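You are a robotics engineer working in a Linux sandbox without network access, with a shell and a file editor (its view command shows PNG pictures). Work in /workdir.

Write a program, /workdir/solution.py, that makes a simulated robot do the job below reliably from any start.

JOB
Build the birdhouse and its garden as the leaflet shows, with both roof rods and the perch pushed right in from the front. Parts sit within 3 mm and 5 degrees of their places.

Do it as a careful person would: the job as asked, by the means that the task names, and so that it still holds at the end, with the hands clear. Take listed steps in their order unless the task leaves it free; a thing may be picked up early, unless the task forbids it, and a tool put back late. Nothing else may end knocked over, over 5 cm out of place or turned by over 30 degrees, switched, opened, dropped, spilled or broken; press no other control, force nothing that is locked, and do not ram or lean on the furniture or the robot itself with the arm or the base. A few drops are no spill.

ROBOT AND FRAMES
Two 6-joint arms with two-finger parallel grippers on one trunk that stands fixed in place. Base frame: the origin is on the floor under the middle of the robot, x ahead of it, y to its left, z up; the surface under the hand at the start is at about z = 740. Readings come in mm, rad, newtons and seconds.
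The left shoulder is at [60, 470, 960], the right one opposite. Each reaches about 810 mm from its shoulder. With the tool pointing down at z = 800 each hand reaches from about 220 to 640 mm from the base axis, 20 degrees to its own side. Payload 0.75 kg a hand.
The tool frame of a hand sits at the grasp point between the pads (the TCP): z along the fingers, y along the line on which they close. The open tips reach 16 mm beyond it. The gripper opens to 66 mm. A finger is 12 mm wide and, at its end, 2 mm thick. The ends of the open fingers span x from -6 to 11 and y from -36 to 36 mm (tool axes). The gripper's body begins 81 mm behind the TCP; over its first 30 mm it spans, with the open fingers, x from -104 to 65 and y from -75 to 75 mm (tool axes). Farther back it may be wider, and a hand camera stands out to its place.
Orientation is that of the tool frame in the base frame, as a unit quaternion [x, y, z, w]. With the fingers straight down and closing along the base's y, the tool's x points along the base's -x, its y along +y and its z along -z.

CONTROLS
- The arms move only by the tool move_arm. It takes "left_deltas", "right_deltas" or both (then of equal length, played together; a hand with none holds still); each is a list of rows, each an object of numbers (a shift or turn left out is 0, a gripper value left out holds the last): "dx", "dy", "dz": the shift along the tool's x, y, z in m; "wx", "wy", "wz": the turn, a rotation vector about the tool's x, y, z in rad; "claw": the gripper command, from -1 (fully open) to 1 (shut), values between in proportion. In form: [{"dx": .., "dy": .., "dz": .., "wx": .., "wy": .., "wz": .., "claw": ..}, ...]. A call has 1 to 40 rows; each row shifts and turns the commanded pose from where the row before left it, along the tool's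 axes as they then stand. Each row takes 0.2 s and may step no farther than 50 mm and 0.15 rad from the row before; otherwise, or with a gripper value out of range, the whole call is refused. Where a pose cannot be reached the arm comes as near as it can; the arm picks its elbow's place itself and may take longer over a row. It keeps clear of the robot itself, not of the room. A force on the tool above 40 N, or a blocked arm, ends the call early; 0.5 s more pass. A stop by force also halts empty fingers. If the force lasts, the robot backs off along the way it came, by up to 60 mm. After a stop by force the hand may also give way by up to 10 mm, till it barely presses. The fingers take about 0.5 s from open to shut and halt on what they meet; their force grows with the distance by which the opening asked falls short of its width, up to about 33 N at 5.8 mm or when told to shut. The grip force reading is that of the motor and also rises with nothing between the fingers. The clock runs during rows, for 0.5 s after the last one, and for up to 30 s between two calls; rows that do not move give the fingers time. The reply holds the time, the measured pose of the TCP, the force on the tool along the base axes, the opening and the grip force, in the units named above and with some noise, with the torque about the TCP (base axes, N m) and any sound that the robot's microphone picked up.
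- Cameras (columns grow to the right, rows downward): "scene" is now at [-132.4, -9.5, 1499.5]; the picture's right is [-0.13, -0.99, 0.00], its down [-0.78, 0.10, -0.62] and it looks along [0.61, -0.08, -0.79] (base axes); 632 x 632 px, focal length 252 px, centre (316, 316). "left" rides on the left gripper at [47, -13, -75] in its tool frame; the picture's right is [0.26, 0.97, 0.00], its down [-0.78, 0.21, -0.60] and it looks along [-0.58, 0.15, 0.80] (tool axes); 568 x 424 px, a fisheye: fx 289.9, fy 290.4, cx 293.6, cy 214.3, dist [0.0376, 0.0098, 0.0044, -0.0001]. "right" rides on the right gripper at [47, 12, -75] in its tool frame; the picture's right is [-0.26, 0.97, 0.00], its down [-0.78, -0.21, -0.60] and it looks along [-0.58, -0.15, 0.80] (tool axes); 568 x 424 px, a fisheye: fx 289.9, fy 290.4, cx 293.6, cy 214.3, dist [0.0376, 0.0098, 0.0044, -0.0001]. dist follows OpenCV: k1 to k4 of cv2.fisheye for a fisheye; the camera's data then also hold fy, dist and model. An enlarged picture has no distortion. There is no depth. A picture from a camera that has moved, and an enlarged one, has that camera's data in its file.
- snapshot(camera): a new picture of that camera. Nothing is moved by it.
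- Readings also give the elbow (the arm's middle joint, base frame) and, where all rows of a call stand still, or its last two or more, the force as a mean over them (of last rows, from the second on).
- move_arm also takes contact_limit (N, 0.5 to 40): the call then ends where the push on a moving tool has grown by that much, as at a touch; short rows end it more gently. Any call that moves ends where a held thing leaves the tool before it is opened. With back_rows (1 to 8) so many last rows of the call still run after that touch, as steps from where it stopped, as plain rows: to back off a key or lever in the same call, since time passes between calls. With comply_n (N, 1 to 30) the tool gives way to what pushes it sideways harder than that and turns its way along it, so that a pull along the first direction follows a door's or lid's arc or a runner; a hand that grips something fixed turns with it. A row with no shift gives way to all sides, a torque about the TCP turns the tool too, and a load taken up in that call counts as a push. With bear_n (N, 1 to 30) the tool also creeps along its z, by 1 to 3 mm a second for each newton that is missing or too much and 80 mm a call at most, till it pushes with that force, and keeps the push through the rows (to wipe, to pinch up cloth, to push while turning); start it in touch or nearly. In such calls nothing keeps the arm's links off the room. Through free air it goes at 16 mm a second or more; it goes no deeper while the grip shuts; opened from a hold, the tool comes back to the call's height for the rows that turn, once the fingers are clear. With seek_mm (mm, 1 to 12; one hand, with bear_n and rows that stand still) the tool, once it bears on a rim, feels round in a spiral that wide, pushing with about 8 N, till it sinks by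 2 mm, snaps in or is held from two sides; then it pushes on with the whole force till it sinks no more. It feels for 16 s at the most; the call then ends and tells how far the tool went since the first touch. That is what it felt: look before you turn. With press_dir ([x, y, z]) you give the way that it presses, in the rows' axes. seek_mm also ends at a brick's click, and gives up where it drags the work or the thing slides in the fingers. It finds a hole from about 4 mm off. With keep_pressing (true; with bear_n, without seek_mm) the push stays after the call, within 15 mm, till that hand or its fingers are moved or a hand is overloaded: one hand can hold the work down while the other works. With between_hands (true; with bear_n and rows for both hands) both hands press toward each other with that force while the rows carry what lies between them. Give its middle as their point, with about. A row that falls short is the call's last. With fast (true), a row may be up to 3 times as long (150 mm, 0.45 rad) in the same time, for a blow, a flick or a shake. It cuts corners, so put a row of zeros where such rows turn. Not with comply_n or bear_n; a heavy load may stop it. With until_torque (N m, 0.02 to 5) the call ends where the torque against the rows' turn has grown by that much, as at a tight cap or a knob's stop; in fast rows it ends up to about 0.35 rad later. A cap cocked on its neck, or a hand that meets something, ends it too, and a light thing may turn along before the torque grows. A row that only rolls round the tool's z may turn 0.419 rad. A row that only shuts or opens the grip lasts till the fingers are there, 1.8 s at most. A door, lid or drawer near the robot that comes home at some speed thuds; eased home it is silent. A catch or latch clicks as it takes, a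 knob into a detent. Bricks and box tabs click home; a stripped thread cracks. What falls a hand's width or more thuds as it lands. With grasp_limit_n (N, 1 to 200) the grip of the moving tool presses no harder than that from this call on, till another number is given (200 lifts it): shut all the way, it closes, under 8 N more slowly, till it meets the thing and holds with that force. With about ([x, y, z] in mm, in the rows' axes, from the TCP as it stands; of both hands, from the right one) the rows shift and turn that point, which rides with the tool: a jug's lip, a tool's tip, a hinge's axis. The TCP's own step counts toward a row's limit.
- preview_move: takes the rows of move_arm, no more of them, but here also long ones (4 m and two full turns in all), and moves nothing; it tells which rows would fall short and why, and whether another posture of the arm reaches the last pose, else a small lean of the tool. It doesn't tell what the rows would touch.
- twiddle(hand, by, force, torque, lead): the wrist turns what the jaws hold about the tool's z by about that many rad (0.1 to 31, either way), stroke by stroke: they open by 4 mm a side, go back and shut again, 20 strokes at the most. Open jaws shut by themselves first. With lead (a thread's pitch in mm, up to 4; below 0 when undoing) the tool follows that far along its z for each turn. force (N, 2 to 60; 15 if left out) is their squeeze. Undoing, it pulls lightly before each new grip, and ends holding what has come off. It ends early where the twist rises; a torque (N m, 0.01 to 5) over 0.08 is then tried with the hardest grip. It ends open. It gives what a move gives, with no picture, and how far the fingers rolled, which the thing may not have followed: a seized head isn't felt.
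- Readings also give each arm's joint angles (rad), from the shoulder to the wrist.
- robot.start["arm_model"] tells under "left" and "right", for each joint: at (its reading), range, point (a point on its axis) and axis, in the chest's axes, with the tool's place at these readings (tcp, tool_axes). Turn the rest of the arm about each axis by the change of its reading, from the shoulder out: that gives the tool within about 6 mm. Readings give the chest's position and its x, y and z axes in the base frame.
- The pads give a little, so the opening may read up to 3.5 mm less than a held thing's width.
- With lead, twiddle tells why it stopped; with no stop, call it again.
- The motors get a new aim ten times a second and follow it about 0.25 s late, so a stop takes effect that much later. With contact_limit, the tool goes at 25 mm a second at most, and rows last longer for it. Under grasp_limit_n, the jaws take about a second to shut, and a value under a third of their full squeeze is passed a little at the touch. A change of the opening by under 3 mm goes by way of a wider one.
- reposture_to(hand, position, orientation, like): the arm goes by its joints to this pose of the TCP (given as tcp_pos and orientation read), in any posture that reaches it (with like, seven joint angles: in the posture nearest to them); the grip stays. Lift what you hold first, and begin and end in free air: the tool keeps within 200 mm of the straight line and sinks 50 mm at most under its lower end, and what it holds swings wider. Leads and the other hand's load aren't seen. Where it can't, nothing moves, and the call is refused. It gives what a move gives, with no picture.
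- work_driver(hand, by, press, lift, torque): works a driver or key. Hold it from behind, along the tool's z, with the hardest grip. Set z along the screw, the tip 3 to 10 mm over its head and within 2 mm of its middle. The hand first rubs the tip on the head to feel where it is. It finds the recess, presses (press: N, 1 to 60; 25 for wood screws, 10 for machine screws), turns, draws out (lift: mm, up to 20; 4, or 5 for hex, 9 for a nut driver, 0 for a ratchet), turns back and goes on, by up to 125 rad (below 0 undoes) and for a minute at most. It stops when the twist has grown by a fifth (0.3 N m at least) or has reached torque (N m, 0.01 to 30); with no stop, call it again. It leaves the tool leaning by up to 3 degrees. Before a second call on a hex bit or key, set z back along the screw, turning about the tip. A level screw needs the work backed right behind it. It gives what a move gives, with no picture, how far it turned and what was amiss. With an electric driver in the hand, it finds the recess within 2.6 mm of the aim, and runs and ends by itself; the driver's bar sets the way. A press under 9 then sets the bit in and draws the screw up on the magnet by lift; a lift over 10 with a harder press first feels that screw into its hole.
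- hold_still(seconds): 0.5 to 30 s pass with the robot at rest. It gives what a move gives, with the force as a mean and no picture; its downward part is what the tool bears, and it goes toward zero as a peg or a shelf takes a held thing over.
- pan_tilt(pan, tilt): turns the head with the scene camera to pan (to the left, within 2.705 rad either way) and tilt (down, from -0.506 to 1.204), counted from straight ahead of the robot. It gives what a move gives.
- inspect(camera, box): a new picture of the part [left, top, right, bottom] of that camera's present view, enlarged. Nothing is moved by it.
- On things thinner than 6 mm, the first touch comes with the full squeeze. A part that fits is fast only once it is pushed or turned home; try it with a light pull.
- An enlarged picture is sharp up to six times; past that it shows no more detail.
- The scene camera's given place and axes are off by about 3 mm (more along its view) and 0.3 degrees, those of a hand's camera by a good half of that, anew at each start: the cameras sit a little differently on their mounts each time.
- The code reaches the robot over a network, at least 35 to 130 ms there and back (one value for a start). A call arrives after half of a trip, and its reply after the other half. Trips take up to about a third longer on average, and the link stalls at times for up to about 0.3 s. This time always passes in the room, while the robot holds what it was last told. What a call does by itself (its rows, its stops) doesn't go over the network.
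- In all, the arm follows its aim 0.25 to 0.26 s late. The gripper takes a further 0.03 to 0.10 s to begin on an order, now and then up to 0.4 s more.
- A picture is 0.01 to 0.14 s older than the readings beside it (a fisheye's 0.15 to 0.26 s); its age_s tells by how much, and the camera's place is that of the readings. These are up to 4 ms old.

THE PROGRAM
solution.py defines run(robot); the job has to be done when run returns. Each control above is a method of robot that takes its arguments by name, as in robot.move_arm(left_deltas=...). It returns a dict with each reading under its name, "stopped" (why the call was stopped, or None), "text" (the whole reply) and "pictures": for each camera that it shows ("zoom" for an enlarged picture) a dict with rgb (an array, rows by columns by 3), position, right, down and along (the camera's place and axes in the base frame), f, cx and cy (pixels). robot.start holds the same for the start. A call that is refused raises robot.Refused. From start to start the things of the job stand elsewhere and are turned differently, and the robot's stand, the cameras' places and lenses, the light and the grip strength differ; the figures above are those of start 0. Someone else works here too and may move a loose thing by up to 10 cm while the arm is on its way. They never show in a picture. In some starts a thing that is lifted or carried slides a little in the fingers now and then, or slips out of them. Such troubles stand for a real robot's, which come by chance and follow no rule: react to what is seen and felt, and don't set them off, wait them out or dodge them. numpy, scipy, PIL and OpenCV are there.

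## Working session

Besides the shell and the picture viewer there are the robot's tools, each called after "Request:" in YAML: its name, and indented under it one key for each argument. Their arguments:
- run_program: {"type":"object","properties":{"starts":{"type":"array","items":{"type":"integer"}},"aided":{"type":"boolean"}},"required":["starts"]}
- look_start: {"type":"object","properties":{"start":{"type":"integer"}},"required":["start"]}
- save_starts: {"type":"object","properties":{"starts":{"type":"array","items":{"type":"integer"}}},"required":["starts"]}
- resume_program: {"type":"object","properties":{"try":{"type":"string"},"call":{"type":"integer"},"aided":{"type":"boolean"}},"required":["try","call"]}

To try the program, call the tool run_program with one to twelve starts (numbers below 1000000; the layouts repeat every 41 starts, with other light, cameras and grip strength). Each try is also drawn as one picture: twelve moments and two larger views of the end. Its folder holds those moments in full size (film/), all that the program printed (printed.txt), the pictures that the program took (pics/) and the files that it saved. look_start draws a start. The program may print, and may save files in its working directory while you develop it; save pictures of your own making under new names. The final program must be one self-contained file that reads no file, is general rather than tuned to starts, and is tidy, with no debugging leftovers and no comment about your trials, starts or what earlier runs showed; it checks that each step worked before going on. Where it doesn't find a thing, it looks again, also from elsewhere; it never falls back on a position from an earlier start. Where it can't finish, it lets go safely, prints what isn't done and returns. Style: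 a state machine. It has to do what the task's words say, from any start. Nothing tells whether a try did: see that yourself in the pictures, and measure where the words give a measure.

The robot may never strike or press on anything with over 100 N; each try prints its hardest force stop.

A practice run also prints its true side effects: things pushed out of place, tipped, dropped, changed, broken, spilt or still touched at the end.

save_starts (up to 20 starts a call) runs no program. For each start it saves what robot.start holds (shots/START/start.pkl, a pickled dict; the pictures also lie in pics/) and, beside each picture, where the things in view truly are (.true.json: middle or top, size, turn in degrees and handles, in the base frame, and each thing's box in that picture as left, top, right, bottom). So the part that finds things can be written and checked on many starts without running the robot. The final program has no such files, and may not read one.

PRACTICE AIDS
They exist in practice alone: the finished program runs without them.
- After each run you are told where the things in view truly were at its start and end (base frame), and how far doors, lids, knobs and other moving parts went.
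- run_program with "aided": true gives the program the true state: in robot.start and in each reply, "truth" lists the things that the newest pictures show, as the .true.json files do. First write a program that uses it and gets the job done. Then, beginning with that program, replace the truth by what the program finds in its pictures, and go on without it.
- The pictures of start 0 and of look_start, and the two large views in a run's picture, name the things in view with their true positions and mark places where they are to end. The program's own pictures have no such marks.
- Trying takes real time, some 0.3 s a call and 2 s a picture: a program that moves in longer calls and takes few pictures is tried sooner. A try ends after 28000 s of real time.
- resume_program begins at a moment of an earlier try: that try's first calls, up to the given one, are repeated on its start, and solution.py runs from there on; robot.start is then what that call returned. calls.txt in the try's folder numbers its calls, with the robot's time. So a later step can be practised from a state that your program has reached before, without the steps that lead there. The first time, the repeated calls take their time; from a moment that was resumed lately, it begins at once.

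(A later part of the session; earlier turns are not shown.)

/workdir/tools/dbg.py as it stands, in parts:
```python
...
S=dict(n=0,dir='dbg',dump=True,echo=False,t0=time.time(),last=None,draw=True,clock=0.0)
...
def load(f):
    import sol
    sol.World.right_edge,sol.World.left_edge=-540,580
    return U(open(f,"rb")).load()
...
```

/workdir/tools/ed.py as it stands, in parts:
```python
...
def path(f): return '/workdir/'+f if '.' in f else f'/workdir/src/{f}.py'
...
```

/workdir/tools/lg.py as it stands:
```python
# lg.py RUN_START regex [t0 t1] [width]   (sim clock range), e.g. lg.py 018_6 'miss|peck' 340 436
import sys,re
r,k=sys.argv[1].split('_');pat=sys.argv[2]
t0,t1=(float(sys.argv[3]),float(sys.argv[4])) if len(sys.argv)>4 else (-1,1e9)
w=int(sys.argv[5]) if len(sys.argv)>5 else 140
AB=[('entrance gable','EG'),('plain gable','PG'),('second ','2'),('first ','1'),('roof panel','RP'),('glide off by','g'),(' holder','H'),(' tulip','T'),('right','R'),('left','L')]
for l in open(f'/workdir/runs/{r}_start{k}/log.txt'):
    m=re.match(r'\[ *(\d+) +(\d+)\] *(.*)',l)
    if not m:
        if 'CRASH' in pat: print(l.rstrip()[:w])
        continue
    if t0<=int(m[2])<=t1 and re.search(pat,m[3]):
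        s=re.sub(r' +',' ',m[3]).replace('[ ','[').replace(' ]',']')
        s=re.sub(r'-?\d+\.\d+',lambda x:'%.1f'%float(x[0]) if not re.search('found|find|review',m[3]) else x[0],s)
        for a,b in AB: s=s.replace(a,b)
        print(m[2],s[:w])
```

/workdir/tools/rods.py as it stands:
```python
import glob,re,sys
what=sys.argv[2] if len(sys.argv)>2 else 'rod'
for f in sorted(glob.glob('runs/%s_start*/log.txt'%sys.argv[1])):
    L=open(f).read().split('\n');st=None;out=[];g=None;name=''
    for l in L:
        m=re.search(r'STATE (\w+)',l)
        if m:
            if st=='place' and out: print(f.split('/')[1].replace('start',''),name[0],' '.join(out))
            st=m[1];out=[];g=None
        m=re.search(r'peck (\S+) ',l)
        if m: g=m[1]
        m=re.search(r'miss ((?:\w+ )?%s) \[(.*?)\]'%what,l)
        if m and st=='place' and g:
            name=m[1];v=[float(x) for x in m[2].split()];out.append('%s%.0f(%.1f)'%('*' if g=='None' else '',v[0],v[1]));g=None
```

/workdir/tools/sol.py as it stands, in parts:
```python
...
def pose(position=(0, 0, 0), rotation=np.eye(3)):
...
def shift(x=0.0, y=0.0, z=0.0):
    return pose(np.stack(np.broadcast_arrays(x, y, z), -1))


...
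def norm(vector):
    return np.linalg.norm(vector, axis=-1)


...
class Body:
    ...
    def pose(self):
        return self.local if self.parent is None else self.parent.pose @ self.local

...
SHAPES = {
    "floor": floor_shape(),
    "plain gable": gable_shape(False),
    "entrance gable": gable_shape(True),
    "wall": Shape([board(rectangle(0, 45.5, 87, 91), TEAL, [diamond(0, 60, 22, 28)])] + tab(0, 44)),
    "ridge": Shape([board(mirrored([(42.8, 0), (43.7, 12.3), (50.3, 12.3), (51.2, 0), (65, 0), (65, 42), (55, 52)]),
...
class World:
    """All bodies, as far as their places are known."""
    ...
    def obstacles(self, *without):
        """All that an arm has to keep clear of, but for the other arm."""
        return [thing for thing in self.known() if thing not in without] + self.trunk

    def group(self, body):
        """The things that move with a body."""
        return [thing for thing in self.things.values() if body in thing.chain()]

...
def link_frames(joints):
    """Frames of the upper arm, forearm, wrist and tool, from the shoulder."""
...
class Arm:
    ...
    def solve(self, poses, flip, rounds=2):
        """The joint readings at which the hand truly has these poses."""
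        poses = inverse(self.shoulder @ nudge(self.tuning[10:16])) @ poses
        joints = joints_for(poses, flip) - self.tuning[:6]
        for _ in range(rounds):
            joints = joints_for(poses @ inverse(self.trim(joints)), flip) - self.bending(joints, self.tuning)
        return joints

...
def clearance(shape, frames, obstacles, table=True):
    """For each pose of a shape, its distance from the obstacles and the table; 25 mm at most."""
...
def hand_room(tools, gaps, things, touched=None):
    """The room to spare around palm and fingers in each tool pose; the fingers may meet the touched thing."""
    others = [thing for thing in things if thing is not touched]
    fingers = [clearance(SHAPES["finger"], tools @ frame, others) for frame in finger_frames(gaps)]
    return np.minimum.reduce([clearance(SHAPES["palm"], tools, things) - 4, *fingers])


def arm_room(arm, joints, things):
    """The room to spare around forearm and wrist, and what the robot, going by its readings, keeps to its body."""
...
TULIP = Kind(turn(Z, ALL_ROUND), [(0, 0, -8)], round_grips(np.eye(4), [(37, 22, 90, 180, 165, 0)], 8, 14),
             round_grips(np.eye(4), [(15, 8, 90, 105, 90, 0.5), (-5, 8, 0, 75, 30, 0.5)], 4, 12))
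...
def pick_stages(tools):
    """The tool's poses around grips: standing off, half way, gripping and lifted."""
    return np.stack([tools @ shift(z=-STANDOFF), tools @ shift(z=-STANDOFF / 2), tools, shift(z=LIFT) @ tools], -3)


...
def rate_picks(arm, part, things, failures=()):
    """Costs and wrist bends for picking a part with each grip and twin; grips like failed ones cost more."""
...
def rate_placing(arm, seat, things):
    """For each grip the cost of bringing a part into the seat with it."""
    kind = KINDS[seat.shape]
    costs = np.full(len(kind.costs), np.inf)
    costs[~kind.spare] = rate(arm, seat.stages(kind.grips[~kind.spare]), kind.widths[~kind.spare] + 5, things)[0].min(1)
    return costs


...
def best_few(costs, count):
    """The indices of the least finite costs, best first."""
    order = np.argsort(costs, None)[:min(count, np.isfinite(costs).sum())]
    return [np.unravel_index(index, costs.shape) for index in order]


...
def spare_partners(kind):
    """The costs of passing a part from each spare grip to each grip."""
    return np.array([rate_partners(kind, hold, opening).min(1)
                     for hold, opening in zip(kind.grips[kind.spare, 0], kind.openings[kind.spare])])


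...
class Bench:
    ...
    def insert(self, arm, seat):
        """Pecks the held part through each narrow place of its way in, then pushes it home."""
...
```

```bash
cd /workdir && for f in runs/01[5-9]*/log.txt runs/02*/log.txt; do grep -m2 SAYS $f | sed -e "s#^#$(echo $f | cut -d/ -f2) #" | cut -c1-250; done | head -30
```

```text
019_start0 [ 971  499]   SAYS right hand out of reach, approached as far as the arm can: row 2 (row 2: the arm would meet the robot's body; short by 1.0 mm and 0.0 rad)
019_start0 [ 973  500]   SAYS right hand out of reach, approached as far as the arm can: row 1 (row 1: the arm would meet the robot's body; short by 4.0 mm and 0.0 rad)
019_start1 [1380  714]   SAYS left hand out of reach, approached as far as the arm can: row 1 (row 1: the arm would meet the robot's body; short by 2.0 mm and 0.0 rad)
019_start1 [1381  714]   SAYS left hand out of reach, approached as far as the arm can: row 1 (row 1: the arm would meet the robot's body; short by 4.0 mm and 0.017 rad)
020_start2 [ 762  304]   SAYS right hand out of reach, approached as far as the arm can: row 16 (row 16: the arm can't take that pose from this posture; short by 22.0 mm and 0.07 rad)
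020_start4 [2144  662]   SAYS stopped in row 5 (right hand): the held thing left the tool; the commanded pose is now the measured one
020_start7 [1279  564]   SAYS left hand out of reach, approached as far as the arm can: row 14 (row 14: the arm can't take that pose from this posture; short by 34.0 mm and 0.105 rad)
020_start7 [1333  578]   SAYS stopped in row 22 (left hand): the held thing left the tool; the commanded pose is now the measured one
023_start3 [ 608  314]   SAYS stopped in row 4 (left hand): the held thing left the tool; the commanded pose is now the measured one
023_start3 [ 610  314]   SAYS stopped in row 1 (left hand): the held thing left the tool; the commanded pose is now the measured one
023_start41 [ 653  353]   SAYS heard: thud
023_start42 [ 406  226]   SAYS heard: thud
023_start42 [1984  968]   SAYS heard: thud
023_start45 [ 553  266]   SAYS heard: thud
023_start45 [1129  532]   SAYS heard: thud
023_start49 [ 606  297]   SAYS heard: thud
023_start50 [ 475  250]   SAYS heard: thud
023_start58 [ 441  221]   SAYS heard: thud
023_start59 [1037  542]   SAYS heard: thud
023_start60 [ 246  145]   SAYS heard: thud
023_start60 [ 247  146]   SAYS heard: thud, thud
024_start95 [ 411  211]   SAYS heard: thud
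024_start95 [ 411  211]   SAYS stopped in row 12 (left hand): the held thing left the tool; the commanded pose is now the measured one
026_start25 [ 882  475]   SAYS right hand out of reach, approached as far as the arm can: row 1 (row 1: the arm would meet the robot's body; short by 2.0 mm and 0.0 rad)
026_start25 [ 883  476]   SAYS right hand out of reach, approached as far as the arm can: row 1 (row 1: the arm would meet the robot's body; short by 32.0 mm and 0.017 rad)
026_start30 [1201  595]   SAYS stopped in row 1 (right hand): the held thing left the tool; the commanded pose is now the measured one
026_start30 [1859  941]   SAYS heard: thud, thud
```

```bash
cd /workdir && python3 tools/lg.py 020_2 'SAYS|^g|REPO|STATE' 300 325 150 | head -9; python3 tools/lg.py 020_7 'SAYS|^g|REPO|STATE' 560 577 150 | head -9; python3 tools/lg.py 019_0 'SAYS|^g|REPO|STATE' 497 512 150 | head -12; python3 - <<'E'
import sys;sys.path.insert(0,'tools')
import sol,dbg,numpy as np,glob
for run in ('019_start0','019_start1','026_start25'):
    R=dbg.rows(f'runs/{run}/dbg/moves.rows');W=sol.World();out=[]
    for i,(side,started,rows,leads,end,gain,force,opt) in enumerate(R):
        sh=sol.shift(60,470*(1 if side=='left' else -1),960)
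        f=sh@sol.link_frames(end)[3];c=sol.clearance(sol.SHAPES['palm'],f[None],W.trunk[:1],False)[0]
        if c<16: out.append('%.0f%s'%(c,'!' if np.abs(end-rows[-1]).max()>0.04 else ''))
    print(run,' '.join(out[:40]))
for f in sorted(glob.glob('runs/02[46]*/dbg/moves.rows')):
    R=dbg.rows(f);cs=[]
    for i,(side,started,rows,leads,end,gain,force,opt) in enumerate(R):
        sh=sol.shift(60,470*(1 if side=='left' else -1),960)
        cs.append(sol.clearance(sol.SHAPES['palm'],(sh@sol.link_frames(end)[3])[None],W.trunk[:1],False)[0])
    print(int(min(cs)),end=' ')
E
```

```text
304 SAYS R hand out of reach, approached as far as the arm can: row 16 (row 16: the arm can't take that pose from this posture; short by 22.0 mm and 0.1 r
304 REPOSTURE [0.7 0.3 1.6 -0.9 0.0 0.4] [0.9 0.6 1.6 -2.5 -0.7 1.9]
310 g [-0.7 -0.9 -0.5] [-1.4 -1.9 -2.8] 13.4
311 g [-0.0 -0.2 0.5] [1.5 1.3 -0.9] 13.4
313 g [-0.1 0.4 3.1] [3.2 2.3 0.5] 13.1
314 gripped floor 8.2 [0.6 -1.1 -2.8]
318 g [-6.9 7.7 1.9] [1.6 7. -0.3] 8.3
320 g [-12.9 11.2 2.4] [0.6 6.6 -0.4] 8.3
323 g [-5.8 7.6 2.] [0.3 3.5 -0.2] 8.3
564 SAYS L hand out of reach, approached as far as the arm can: row 14 (row 14: the arm can't take that pose from this posture; short by 34.0 mm and 0.1 r
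564 REPOSTURE [-0.8 0.4 1.6 -1.8 0.0 1.6] [-1.3 0.9 1.3 -2.2 -0.9 1.3]
570 g [-0.0 0.2 0.9] [-2.7 8.2 0.2] 13.6
571 g [-2.2 -1.6 0.3] [-2.2 4.9 0.1] 13.6
572 gripped floor 8.2 [1.1 1.5 0.1]
498 g [-0.3 0.6 3.9] [0.7 -4.6 6.8] 12.6
499 SAYS R hand out of reach, approached as far as the arm can: row 2 (row 2: the arm would meet the robot's body; short by 1.0 mm and 0.0 rad)
499 g [-0.4 1.1 3.8] [2.9 -13.2 12.1] 12.6
500 SAYS R hand out of reach, approached as far as the arm can: row 1 (row 1: the arm would meet the robot's body; short by 4.0 mm and 0.0 rad)
500 g [-0.4 1.0 3.7] [2.6 -12.3 14.7] 12.6
500 SAYS R hand out of reach, approached as far as the arm can: row 1 (row 1: the arm would meet the robot's body; short by 9.0 mm and 0.0 rad)
500 g [-36.7 -7.0 8.3] [2.9 -11.9 14.1] 12.6
501 SAYS R hand out of reach, approached as far as the arm can: row 1 (row 1: the arm would meet the robot's body; short by 10.0 mm and 0.0 rad)
501 g [-36.5 -7.5 8.2] [2.8 -10.8 14.4] 12.6
502 SAYS R hand out of reach, approached as far as the arm can: row 1 (row 1: the arm would meet the robot's body; short by 10.0 mm and 0.0 rad)
502 g [-36.7 -8.5 7.9] [3.2 -9.1 12.8] 12.6
504 SAYS R hand out of reach, approached as far as the arm can: row 1 (row 1: the arm would meet the robot's body; short by 13.0 mm and 0.0 rad)
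019_start0 10 10 10 10! 10! 10! 10! 10! 10! 10 14 10 14 6 4 5 5 4 4 5 5 5 5 6 8 11
019_start1 8 2 2 2 1 1 3 1 1 1 -1 -1 1 1 1 2 1 1 -2 -2 0 2 1 1 1 2 -2 -1 -1 2 -0 0 2 2 0 2 9 8 15 12
026_start25 16 11 12 12 12 11 11! 11! 11! 11! 11! 11! 11! 11! 11! 12! 11! 11! 11! 11! 11! 11! 11! 11! 11! 11! 11! 11! 11! 11! 11! 11! 11! 11! 11! 11! 11! 11! 11! 11!
11 16 24 14 15 25 13 11 14 20 12 9 15 16 25 12 15 9 12 10 16 25 25 
```

```bash
cd /workdir && python3 tools/rods.py '02[46]' perch | cut -c1-100; for f in runs/02[0-24-6]*/log.txt; do awk -v r=$(echo $f | cut -d/ -f2) '/review doubts/{n[$0=substr($0,index($0,"doubts")+7)?$1" "$2:""]++} END{s="";for(k in n) s=s" "k":"n[k]; if(s!="") print r,s}' <(grep "review doubts" $f | sed -e 's/.*review doubts \([a-z ]*\).*/\1 review doubts/'); done | cut -c1-150
```

```text
024_82 p 16(3.0) 10(0.6) *-0(0.5)
024_84 p 10(0.1) *-0(0.5)
024_85 p 14(0.5) *6(0.7) *5(0.9) *4(1.0) *1(0.5) *-3(1.1)
024_86 p 13(0.9) *-1(0.2)
024_87 p 12(0.7) *-1(0.5)
024_89 p 14(1.2) *6(2.0) *3(0.5) *1(0.6) *-2(0.4)
024_92 p 13(1.7) *-0(0.1)
024_93 p 14(0.8) *7(0.8) *6(1.0) *5(0.7) *4(0.7) *3(0.9)
024_93 p *-1(0.1)
024_95 p 14(0.1) 6(0.4) *3(0.7) *-0(0.2)
024_97 p 11(0.6) *-0(0.5)
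024_98 p 13(0.9) *-1(1.0)
024_99 p 12(0.1) *-0(0.6)
026_20 p 14(0.8) *3(0.5) *2(0.7) *2(0.4) *-0(0.6)
026_20 p *-1(0.1)
026_21 p 14(0.5) 14(0.8) *-0(0.3)
026_23 p 15(0.8) 7(0.5) *-1(0.4)
026_24 p 15(1.1) 14(0.7) *-0(0.5)
026_25 p 9(0.4) *-1(0.4)
026_26 p 12(0.3) *-1(0.7)
026_27 p 10(0.5) *-1(0.8)
026_28 p 14(0.9) *5(0.4) *4(0.7) *3(0.5) *-3(0.3)
026_28 p *-0(0.4)
026_29 p 9(0.2) *-0(0.5)
026_30 p 15(5.7) 15(3.4) 9(0.2) *-1(0.2)
020_start10  :1
020_start12  :2
020_start15  :1
020_start16  :2
020_start2  :1
020_start4  :8
020_start7  :3
024_start89  :7
024_start93  :1
024_start95  :6
024_start98  :1
026_start21  :2
026_start26  :2
026_start27  :4
026_start29  :6
026_start30  :6
```

```bash
cd /workdir && python3 - <<'E'
import glob,re,numpy as np
for f in sorted(glob.glob('runs/01[5-9]*/log.txt')+glob.glob('runs/02[0-24-6]*/log.txt')):
    last={};out=[];st=''
    for l in open(f):
        m=re.search(r'STATE (\w+)',l)
        if m and m[1] not in('choose','recover'): st=m[1]
        m=re.search(r'(\d+)\] found ([a-z ]+) \[(.*?)\]',l)
        if m:
            p=np.array([float(x) for x in m[3].split()])
            if m[2] in last and np.linalg.norm(p-last[m[2]])>15 and len(out)<3: out.append('%s %dmm@%s(%s)'%(m[2],np.linalg.norm(p-last[m[2]]),m[1],st))
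            last[m[2]]=p
    if out: print(f.split('/')[1],out)
E
cat runs/026_start20/printed.txt | tail -5; ls runs/026_start20/*.json 2>/dev/null
```

```text
019_start19 ['floor 57mm@92(arrange)']
019_start9 ['perch 227mm@620(pick)']
026_start21 ['floor 155mm@162(arrange)']
026_start27 ['floor 37mm@647(withdraw)', 'floor 63mm@666(put_down)']
026_start29 ['perch 15mm@106(arrange)']
026_start30 ['pink tulip 28mm@550(arrange)', 'pink tulip 310mm@1051(seek)', 'pink tulip 54mm@1128(seek)']
done 14 setbacks 6 ['The birdhouse and its garden are built.']
```

```bash
cd /workdir && python3 tools/lg.py 026_29 'plan|site' 690 813 | head -8; cat > exp/t29.py <<'E'
import os; os.environ['OPENBLAS_NUM_THREADS']='1'
import sys;sys.path.insert(0,'tools')
import sol,dbg,numpy as np,glob
from sol import *
dbg.S['echo']=True
fs=sorted(glob.glob('runs/026_start29/dbg/job_*_choose.pkl'))
seen=set()
for f in fs:
    job=dbg.load(f);n=sum(s.done for s in job.seats)
    if n<11 or n in seen or n==14: continue
    seen.add(n)
    W=job.world;part=W['yellow tulip'];seat=job.seats[-1]
    print(f,n,W.far_edge)
    for arm in job.arms:
        print(arm.side,'pick',rate_picks(arm,part,W.obstacles())[0].min(1).round(1))
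        print(arm.side,'place',rate_placing(arm,seat,W.obstacles(part)).round(1)[:14])
print(spare_partners(TULIP).round(1))
E
python3 exp/t29.py
```

```text
733 plan 2fence -> L fence L cost 0.9 pad [8. 0. 24.] z [-0.5 -0.1 -0.9] xz -0.5 flip 1
774 plan 1fence -> R fence L cost 2.1 pad [0. 0. 22.] z [0.0 -0.3 -1.0] xz -0.3 flip 1
813 site [391.0 -24.1] -91.6 score 0.0 now [0.] [3.]
813 site [391.0 -24.1] -91.6 score 0.3 now [0.3] [2.8]
813 site [391.0 -24.1] -91.6 score 0.0 now [0.] [2.9]
813 site [391.0 -24.1] -91.6 score 0.0 now [0.] [2.5]
813 plan yellowT -> yellowT R cost 6.5 pad [0. -0. 37.] z [0.5 0.5 -0.7] xz 0.7 flip 1
runs/026_start29/dbg/job_507_choose.pkl 11 685
left pick [inf inf inf inf inf inf inf inf inf inf inf inf inf inf inf inf inf inf inf inf inf inf inf inf inf inf inf inf inf inf]
left place [inf inf inf inf inf inf 0.  inf 1.7 inf inf inf inf inf]
right pick [inf inf inf inf inf inf inf inf inf inf inf inf inf inf inf inf inf inf inf inf inf inf inf inf inf inf inf inf inf inf]
right place [inf inf 0.7 inf 0.7 0.7 0.  2.2 0.  0.9 inf inf inf inf]
runs/026_start29/dbg/job_537_choose.pkl 12 685
left pick [inf inf inf inf inf inf inf inf inf inf inf inf inf inf inf inf inf inf inf inf inf inf inf inf inf inf inf inf inf inf]
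left place [inf inf inf inf inf inf 0.  inf 1.7 inf inf inf inf inf]
right pick [inf inf inf inf inf inf inf inf inf inf inf inf inf inf inf inf inf inf inf inf inf inf inf inf inf inf inf inf inf inf]
right place [inf inf 0.7 inf 0.7 0.7 0.  2.1 0.  0.9 inf inf inf inf]
runs/026_start29/dbg/job_567_choose.pkl 13 685
left pick [inf inf inf inf inf inf inf inf inf inf inf inf inf inf inf inf inf inf inf inf inf inf inf inf inf inf inf inf inf inf]
left place [inf inf inf inf inf inf 0.  inf 1.7 inf inf inf inf inf]
right pick [inf inf inf inf inf inf inf inf inf inf inf inf inf inf inf inf inf inf inf inf inf inf inf inf inf inf inf inf inf inf]
right place [inf inf 1.3 inf 1.8 1.3 0.  2.1 0.  1.  inf inf inf inf]
[[8.  inf 7.  7.  inf inf inf inf inf inf inf inf 5.  5.  inf inf inf inf 5.4 5.4 5.3 5.3 5.5 5.6 5.7 inf 5.9 6.1 6.3 6.4]
 [7.2 7.5 6.1 6.1 5.5 5.5 5.2 5.3 4.9 5.2 4.5 4.7 4.5 4.5 inf inf inf inf inf inf inf inf inf inf inf inf inf inf inf inf]
 [inf inf inf inf inf inf inf inf inf inf inf inf inf inf inf inf inf inf 5.1 5.2 5.  4.7 4.9 5.  5.3 5.2 5.6 5.5 6.6 6. ]
 [inf inf inf inf inf inf inf inf inf inf inf inf inf inf inf inf inf inf 5.8 5.6 5.4 5.2 inf 5.1 inf inf inf inf inf inf]
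 [5.8 5.8 4.8 4.8 4.  4.  3.4 3.4 3.1 3.1 3.  3.  3.1 3.1 4.8 5.3 4.5 4.9 inf inf inf inf inf inf inf inf inf inf inf inf]
 [5.8 5.8 4.8 4.8 4.  4.  3.4 3.4 3.1 3.1 3.  3.  3.1 3.1 4.9 5.7 4.5 4.9 inf inf inf inf inf inf inf inf inf inf inf inf]
 [5.8 5.8 4.8 4.8 4.  4.  3.4 3.4 3.1 3.1 3.  3.  3.1 3.1 4.6 4.7 4.9 4.7 inf inf inf inf inf inf inf inf inf inf inf inf]
 [5.8 5.8 4.8 4.8 4.  4.  3.4 3.4 3.1 3.1 3.  3.  3.1 3.1 4.6 4.8 4.6 4.7 inf inf inf inf inf inf inf inf inf inf inf inf]
 [5.8 5.8 4.8 4.8 4.  4.  3.4 3.4 3.1 3.1 3.  3.  3.1 3.1 4.9 4.7 5.  4.8 inf inf inf inf inf inf inf inf inf inf inf inf]
 [5.8 5.8 4.8 4.8 4.  4.  3.4 3.4 3.1 3.1 3.  3.  3.1 3.1 4.9 4.7 4.6 4.8 inf inf inf inf inf inf inf inf inf inf inf inf]
 [5.8 5.8 4.8 4.8 4.  4.  3.4 3.4 3.1 3.1 3.  3.  3.1 3.1 5.6 5.4 5.4 5.2 inf inf inf inf inf inf inf inf inf inf inf inf]
 [5.8 5.8 4.8 4.8 4.  4.  3.4 3.4 3.1 3.1 3.  3.  3.1 3.1 5.5 5.2 5.  5.2 inf inf inf inf inf inf inf inf inf inf inf inf]
 [5.9 5.9 4.9 4.9 4.1 4.1 3.5 3.6 3.2 3.2 3.1 3.1 3.2 3.2 inf inf inf inf inf inf inf inf inf inf inf inf inf inf inf inf]
 [5.8 5.9 4.9 4.9 4.1 4.1 3.5 3.5 3.1 3.1 3.1 3.1 3.2 3.2 5.6 5.6 5.1 5.8 inf inf inf inf inf inf inf inf inf inf inf inf]
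 [5.9 5.9 4.9 4.9 4.1 4.1 3.6 3.6 3.2 3.2 3.1 3.1 3.2 3.2 inf inf inf inf inf inf inf inf inf inf inf inf inf inf inf inf]
 [5.9 5.9 4.9 4.9 4.1 4.1 3.5 3.5 3.2 3.1 3.1 3.1 3.2 3.2 5.5 5.7 5.1 5.7 inf inf inf inf inf inf inf inf inf inf inf inf]]
```

```bash
cd /workdir && cat > exp/t29.py <<'E'
import os; os.environ['OPENBLAS_NUM_THREADS']='1'
import sys;sys.path.insert(0,'tools')
import sol,dbg,numpy as np,glob
from sol import *
dbg.S['echo']=True
job=dbg.load('runs/026_start29/dbg/job_507_choose.pkl')
W=job.world;part=W['yellow tulip'];seat=job.seats[-1];house=W.group(W['floor'])
for arm in job.arms:
    c,fl=rate_picks(arm,part,W.obstacles(*house))
    print(arm.side,c.min(1).round(1)[:18],np.isfinite(c).sum())
    for idx in best_few(c,6):
        st=pick_stages(part.pose@TULIP.grips[idx]);q=arm.solve(st,fl[idx],0)
        print('  ',int(idx[0]),round(c[idx],1),st[0,:3,2],arm_room(arm,q,house),hand_room(st,36,house))
E
python3 exp/t29.py; sed -n 1,200p exp/p1.py; cat tools/dry.sh
```

```text
left [inf inf inf inf inf inf inf inf inf inf inf inf inf inf inf inf inf inf] 0
right [inf inf 3.6 inf 2.5 inf inf inf inf inf inf inf inf inf inf inf inf inf] 4
   4 2.5 [ 0.81  0.29 -0.51] [11.89  1.47 -9.9   1.45] [-6.64 -6.42 -6.62 -5.84]
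   4 3.0 [ 0.56  0.66 -0.51] [15. 15. 15. 15.] [-5.5  10.76 21.   21.  ]
   2 3.6 [ 0.62  0.73 -0.27] [15. 15. 15. 15.] [-3.36  9.98  3.31 21.  ]
   2 4.1 [ 0.79  0.55 -0.27] [15.   15.    0.5  10.52] [-6.35 -1.48  1.57  1.88]
# offline dry run of the planner: parts and arms are teleported
import os; os.environ['OPENBLAS_NUM_THREADS']='1'
import sys,time; sys.path.insert(0,'tools')
from truth import *
from top import *
import dbg,sol
V=os.environ.get('V')
dbg.S.update(echo=True,dump=False,dir='/tmp/dbg')
if not V: sol.log=lambda *a: print('  !route',end='') if 'route' in a[0] and a[1]>3 else None
sol.note=lambda *a: None
def go(arm,j): arm.joints=j;arm.place_links()
class Dry(Bench):
    def travel(s,arm,j):
        if np.abs(j-arm.joints).max()>0.02:
            if V=='2': print('   travel',arm.side,arm.joints,j,arm.hand.pose[:3,3].round(),arm.tool(j)[:3,3].round(),arm.gap)
            route(s.world,arm,j);go(arm,j)
    def drag(s,p):
        p.arm.gap=p.opening
        s.travel(p.arm,p.arm.solve(p.part.pose@p.grip@shift(z=-STANDOFF),p.flip))
        s.floor.local=p.slide[-1];go(p.arm,p.arm.solve(p.part.pose@p.grip@shift(z=-STANDOFF),p.flip))
        print(' DRAG%s%d(%d,%d,%d)'%(p.arm.side[0],len(p.slide),*s.floor.pose[:2,3],heading(s.floor.pose)/DEG),end='')
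        if V: print(dbg.plantext(p))
    def take(s,p):
        a=p.arm;a.gap=p.opening
        if V: print(dbg.plantext(p))
        else: print(' %s%s%.1f'%('>' if p.passes_on else ''.join(w[0] for w in p.seat.name.split()).upper(),a.side[0],p.cost),end='')
        s.travel(a,a.solve(p.part.pose@p.grip@shift(z=-STANDOFF),p.flip))
        go(a,a.solve(p.part.pose@p.grip,p.flip));p.part.parent,p.part.local=a.hand,inverse(p.grip);a.held=p.part;a.gap=p.width
    def insert(s,a,seat): a.glide(seat.pose_at(0)@inverse(a.held.local))
    def oversee(s,*a): pass
Arm.follow=lambda s,path,*a,**k: go(s,path[-1])
class DJ(Job):
    def recover(s): return None
    def finish(s): pass
    def dislodge(s):
        print(' STUCK',[p.name for p,_ in s.choices()],end='');ims.append(top(s.world,k,0.6));s.eyes=s.bench.eyes=None
        for a in s.arms: a.robot=None
        s.__class__=Job;s.bench.__class__=Bench;dbg.save('/tmp/stuck_%d.pkl'%k,s);s.__class__=DJ
Arm.grip=lambda s,g: setattr(s,'gap',g)
Eyes.review=lambda s: None
def jitter(W,r):
    def free(b):
        g=W.group(b);pts=np.vstack([carry(t.pose,t.shape.edge_points) for t in g])
        if pts[:,0].min()<W.near_edge+8 or pts[:,0].max()>W.far_edge-10 or pts[:,1].min()<-450 or pts[:,1].max()>520: return False
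        for o in W.known():
            if o in g: continue
            for a,c,p in ((o,b,pts),(b,o,carry(o.pose,o.shape.edge_points))):
                l=carry(inverse(flattened(a.pose)),p)[:,:2]
                if np.maximum(a.shape.low[:2]-l,l-a.shape.high[:2]).max(1).min()<12: return False
        return True
    for n,d,a in [('floor',50,3.1 if r.random()<.4 else .3),('garden holder',40,.2),('rod rest',30,.15),('wall holder',25,.1),('roof holder',25,.1),('pink tulip',100,3),('yellow tulip',100,3),('perch',90,3.1)]:
        b=W[n];old=b.local;athome=norm(W['perch'].middle-place_of(W['rod rest'].pose,(45,3.5,25)))<5
        if n=='rod rest' and athome: W['perch'].attach(b)
        if n=='perch' and athome and r.random()<.5: b.attach(None);continue
        if n=='perch': b.attach(None);old=b.local
        for _ in range(60):
            b.local=shift(*r.uniform(-d,d,2))@old@turn(Z,r.uniform(-a,a))
            if n=='perch': b.local=shift(z=746.5)@flattened(b.local)
            if free(b): break
        else: b.local=old
ims=[]
for k in map(int,sys.argv[1:]):
    t=time.time();W,L,A=world_of(k%20)
    if k>=20: jitter(W,np.random.default_rng(k))
    j=DJ(L.robot);b=j.bench;b.__class__=Dry
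    j.world=b.world=W;j.arms=b.arms=(L,A);b.floor=W['floor'];j.steps=leaflet_steps(b.floor);j.seats=sum(j.steps,[])
    for a in (L,A): go(a,np.array([0.45*a.sign,-0.45,1.95,0,1.45,0]))
    j.counts.update(surveys=1,calibrations=1)
    print(k,'(%d,%d,%d):'%(*b.floor.pose[:2,3],heading(b.floor.pose)/DEG),end='');j.run(j.choose);print(' [%.0fs]'%(time.time()-t),flush=True)
if ims: grid(ims,2,'/workdir/v/stuck.png')
cd /workdir; python3 build.py
(timeout 550 python3 exp/p1.py 0 1 2 3 4 5 6 7 8 9 2>&1| grep -v 'table [0-9]' >/tmp/a.txt) & timeout 550 python3 exp/p1.py 10 11 12 13 14 15 16 17 18 19 2>&1| grep -v 'table [0-9]' > /tmp/b.txt; wait; cat /tmp/a.txt /tmp/b.txt | grep -v SETBACK
```

```bash
cd /workdir && cp -r src src_026 && cat tools/ed.py; grep -h -E "found (floor|[a-z]+ holder|rod rest)" runs/02[0-6]*/log.txt | awk '{print $NF}' | sort -n | head -12 | tr '\n' ' '; echo; grep -h -E "^\[ *[0-9]+ +[0-9]?[0-9]\] found (perch|[a-z]+ tulip)" runs/02[0-6]*/log.txt | awk '{print $NF}' | sort -n | head -12 | tr '\n' ' '; echo; grep -h -E "^\[ *[0-9]+ +[0-9]?[0-9]\] found ([a-z]+ tulip)" runs/02[46]*/log.txt | sed -e 's/.*\[\(.*\)\].*/\1/' | awk '{printf "%.1f\n", $3}' | sort -n | tr '\n' ' '
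```

```text
import os
def path(f): return '/workdir/'+f if '.' in f else f'/workdir/src/{f}.py'
def sub(f,a,b,n=1):
    f=path(f);s=open(f).read(); assert s.count(a)>=1,(f,a); assert n==0 or s.count(a)==1,('many',f,a); open(f,'w').write(s.replace(a,b))
def cut(f,a,b,new):
    f=path(f);s=open(f).read();i=s.index(a);j=s.index(b,i) if b else len(s);open(f,'w').write(s[:i]+new+s[j:])
0.51 0.53 0.56 0.56 0.59 0.61 0.62 0.62 0.63 0.64 0.65 0.65 
0.53 0.63 0.68 0.69 0.70 0.70 0.71 0.73 0.76 0.76 0.76 0.76 
765.0 765.2 765.3 765.3 765.4 765.5 765.5 765.5 765.5 765.5 765.6 765.7 765.8 765.9 765.9 765.9 766.0 766.0 766.0 766.0 766.0 766.0 766.0 766.1 766.1 766.1 766.1 766.1 766.1 766.1 766.1 766.2 766.3 766.3 766.4 766.4 766.4 766.5 766.6 766.6 766.7 766.8 767.0 767.0 767.0 767.4 
```

```bash
cd /workdir && grep -E "found (floor|[a-z]+ holder|rod rest|perch|[a-z]+ tulip)" runs/02[0-6]*/log.txt | awk '$NF<0.66' | cut -c6-120
```

```text
020_start10/log.txt:[  22    8] found floor [560.34 100.15 749.  ] -179.22 0.61
020_start10/log.txt:[  86    8] found perch [ 428.4  -146.12  764.88] -14.54 0.63
020_start11/log.txt:[  85    6] found perch [ 484.34 -307.23  745.88] 170.02 0.53
020_start12/log.txt:[  23    9] found floor [419.08  39.96 749.  ] 161.63 0.65
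020_start15/log.txt:[  22    8] found floor [466.9  -67.26 749.  ] -99.19 0.59
020_start7/log.txt:[  20    8] found floor [456.66  61.33 749.  ] 83.26 0.65
023_start3/log.txt:[ 849  423] found pink tulip [514.01 352.75 751.63] 78.20 0.63
023_start3/log.txt:[1460  716] found pink tulip [507.92 349.3  758.74] 69.30 0.63
023_start3/log.txt:[1471  716] found pink tulip [499.24 344.5  769.04] 73.04 0.58
023_start41/log.txt:[ 202  116] found yellow tulip [305.73 157.6  764.92] -123.38 0.61
023_start49/log.txt:[  26    6] found rod rest [ 335.99 -222.71  754.  ] -0.99 0.51
023_start50/log.txt:[  17    8] found floor [474.59 115.29 749.  ] -98.55 0.56
023_start50/log.txt:[  31    8] found rod rest [ 328.04 -145.8   754.  ] 4.55 0.65
023_start53/log.txt:[  12    8] found floor [415.01  46.82 749.  ] 161.27 0.56
023_start60/log.txt:[  24    9] found rod rest [ 343.57 -245.34  754.  ] 2.19 0.64
024_start86/log.txt:[  28    9] found rod rest [ 367.6  -164.14  754.  ] -5.21 0.62
024_start89/log.txt:[ 251  124] found perch [ 516.14 -136.47  743.87] -8.51 0.63
024_start89/log.txt:[ 470  220] found perch [ 514.25 -135.57  745.86] -4.58 0.60
024_start89/log.txt:[ 571  262] found perch [ 513.88 -135.52  746.21] -5.83 0.56
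024_start89/log.txt:[1125  527] found perch [ 515.08 -135.98  744.87] -7.47 0.61
026_start21/log.txt:[  28   10] found rod rest [ 396.48 -204.5   754.  ] -6.88 0.63
026_start23/log.txt:[  14    8] found floor [349.36 -49.96 749.  ] 178.31 0.62
026_start27/log.txt:[1297  647] found floor [508.52 -77.01 749.  ] 66.13 0.53
026_start30/log.txt:[2514 1128] found pink tulip [528.64 123.83 766.64] 48.50 0.53
026_start30/log.txt:[2696 1175] found pink tulip [554.98 163.86 758.08] 67.77 0.55
026_start30/log.txt:[3157 1291] found pink tulip [571.31 156.19 756.84] 88.75 0.55
026_start30/log.txt:[3398 1364] found pink tulip [547.56  53.97 768.06] 140.77 0.63
```

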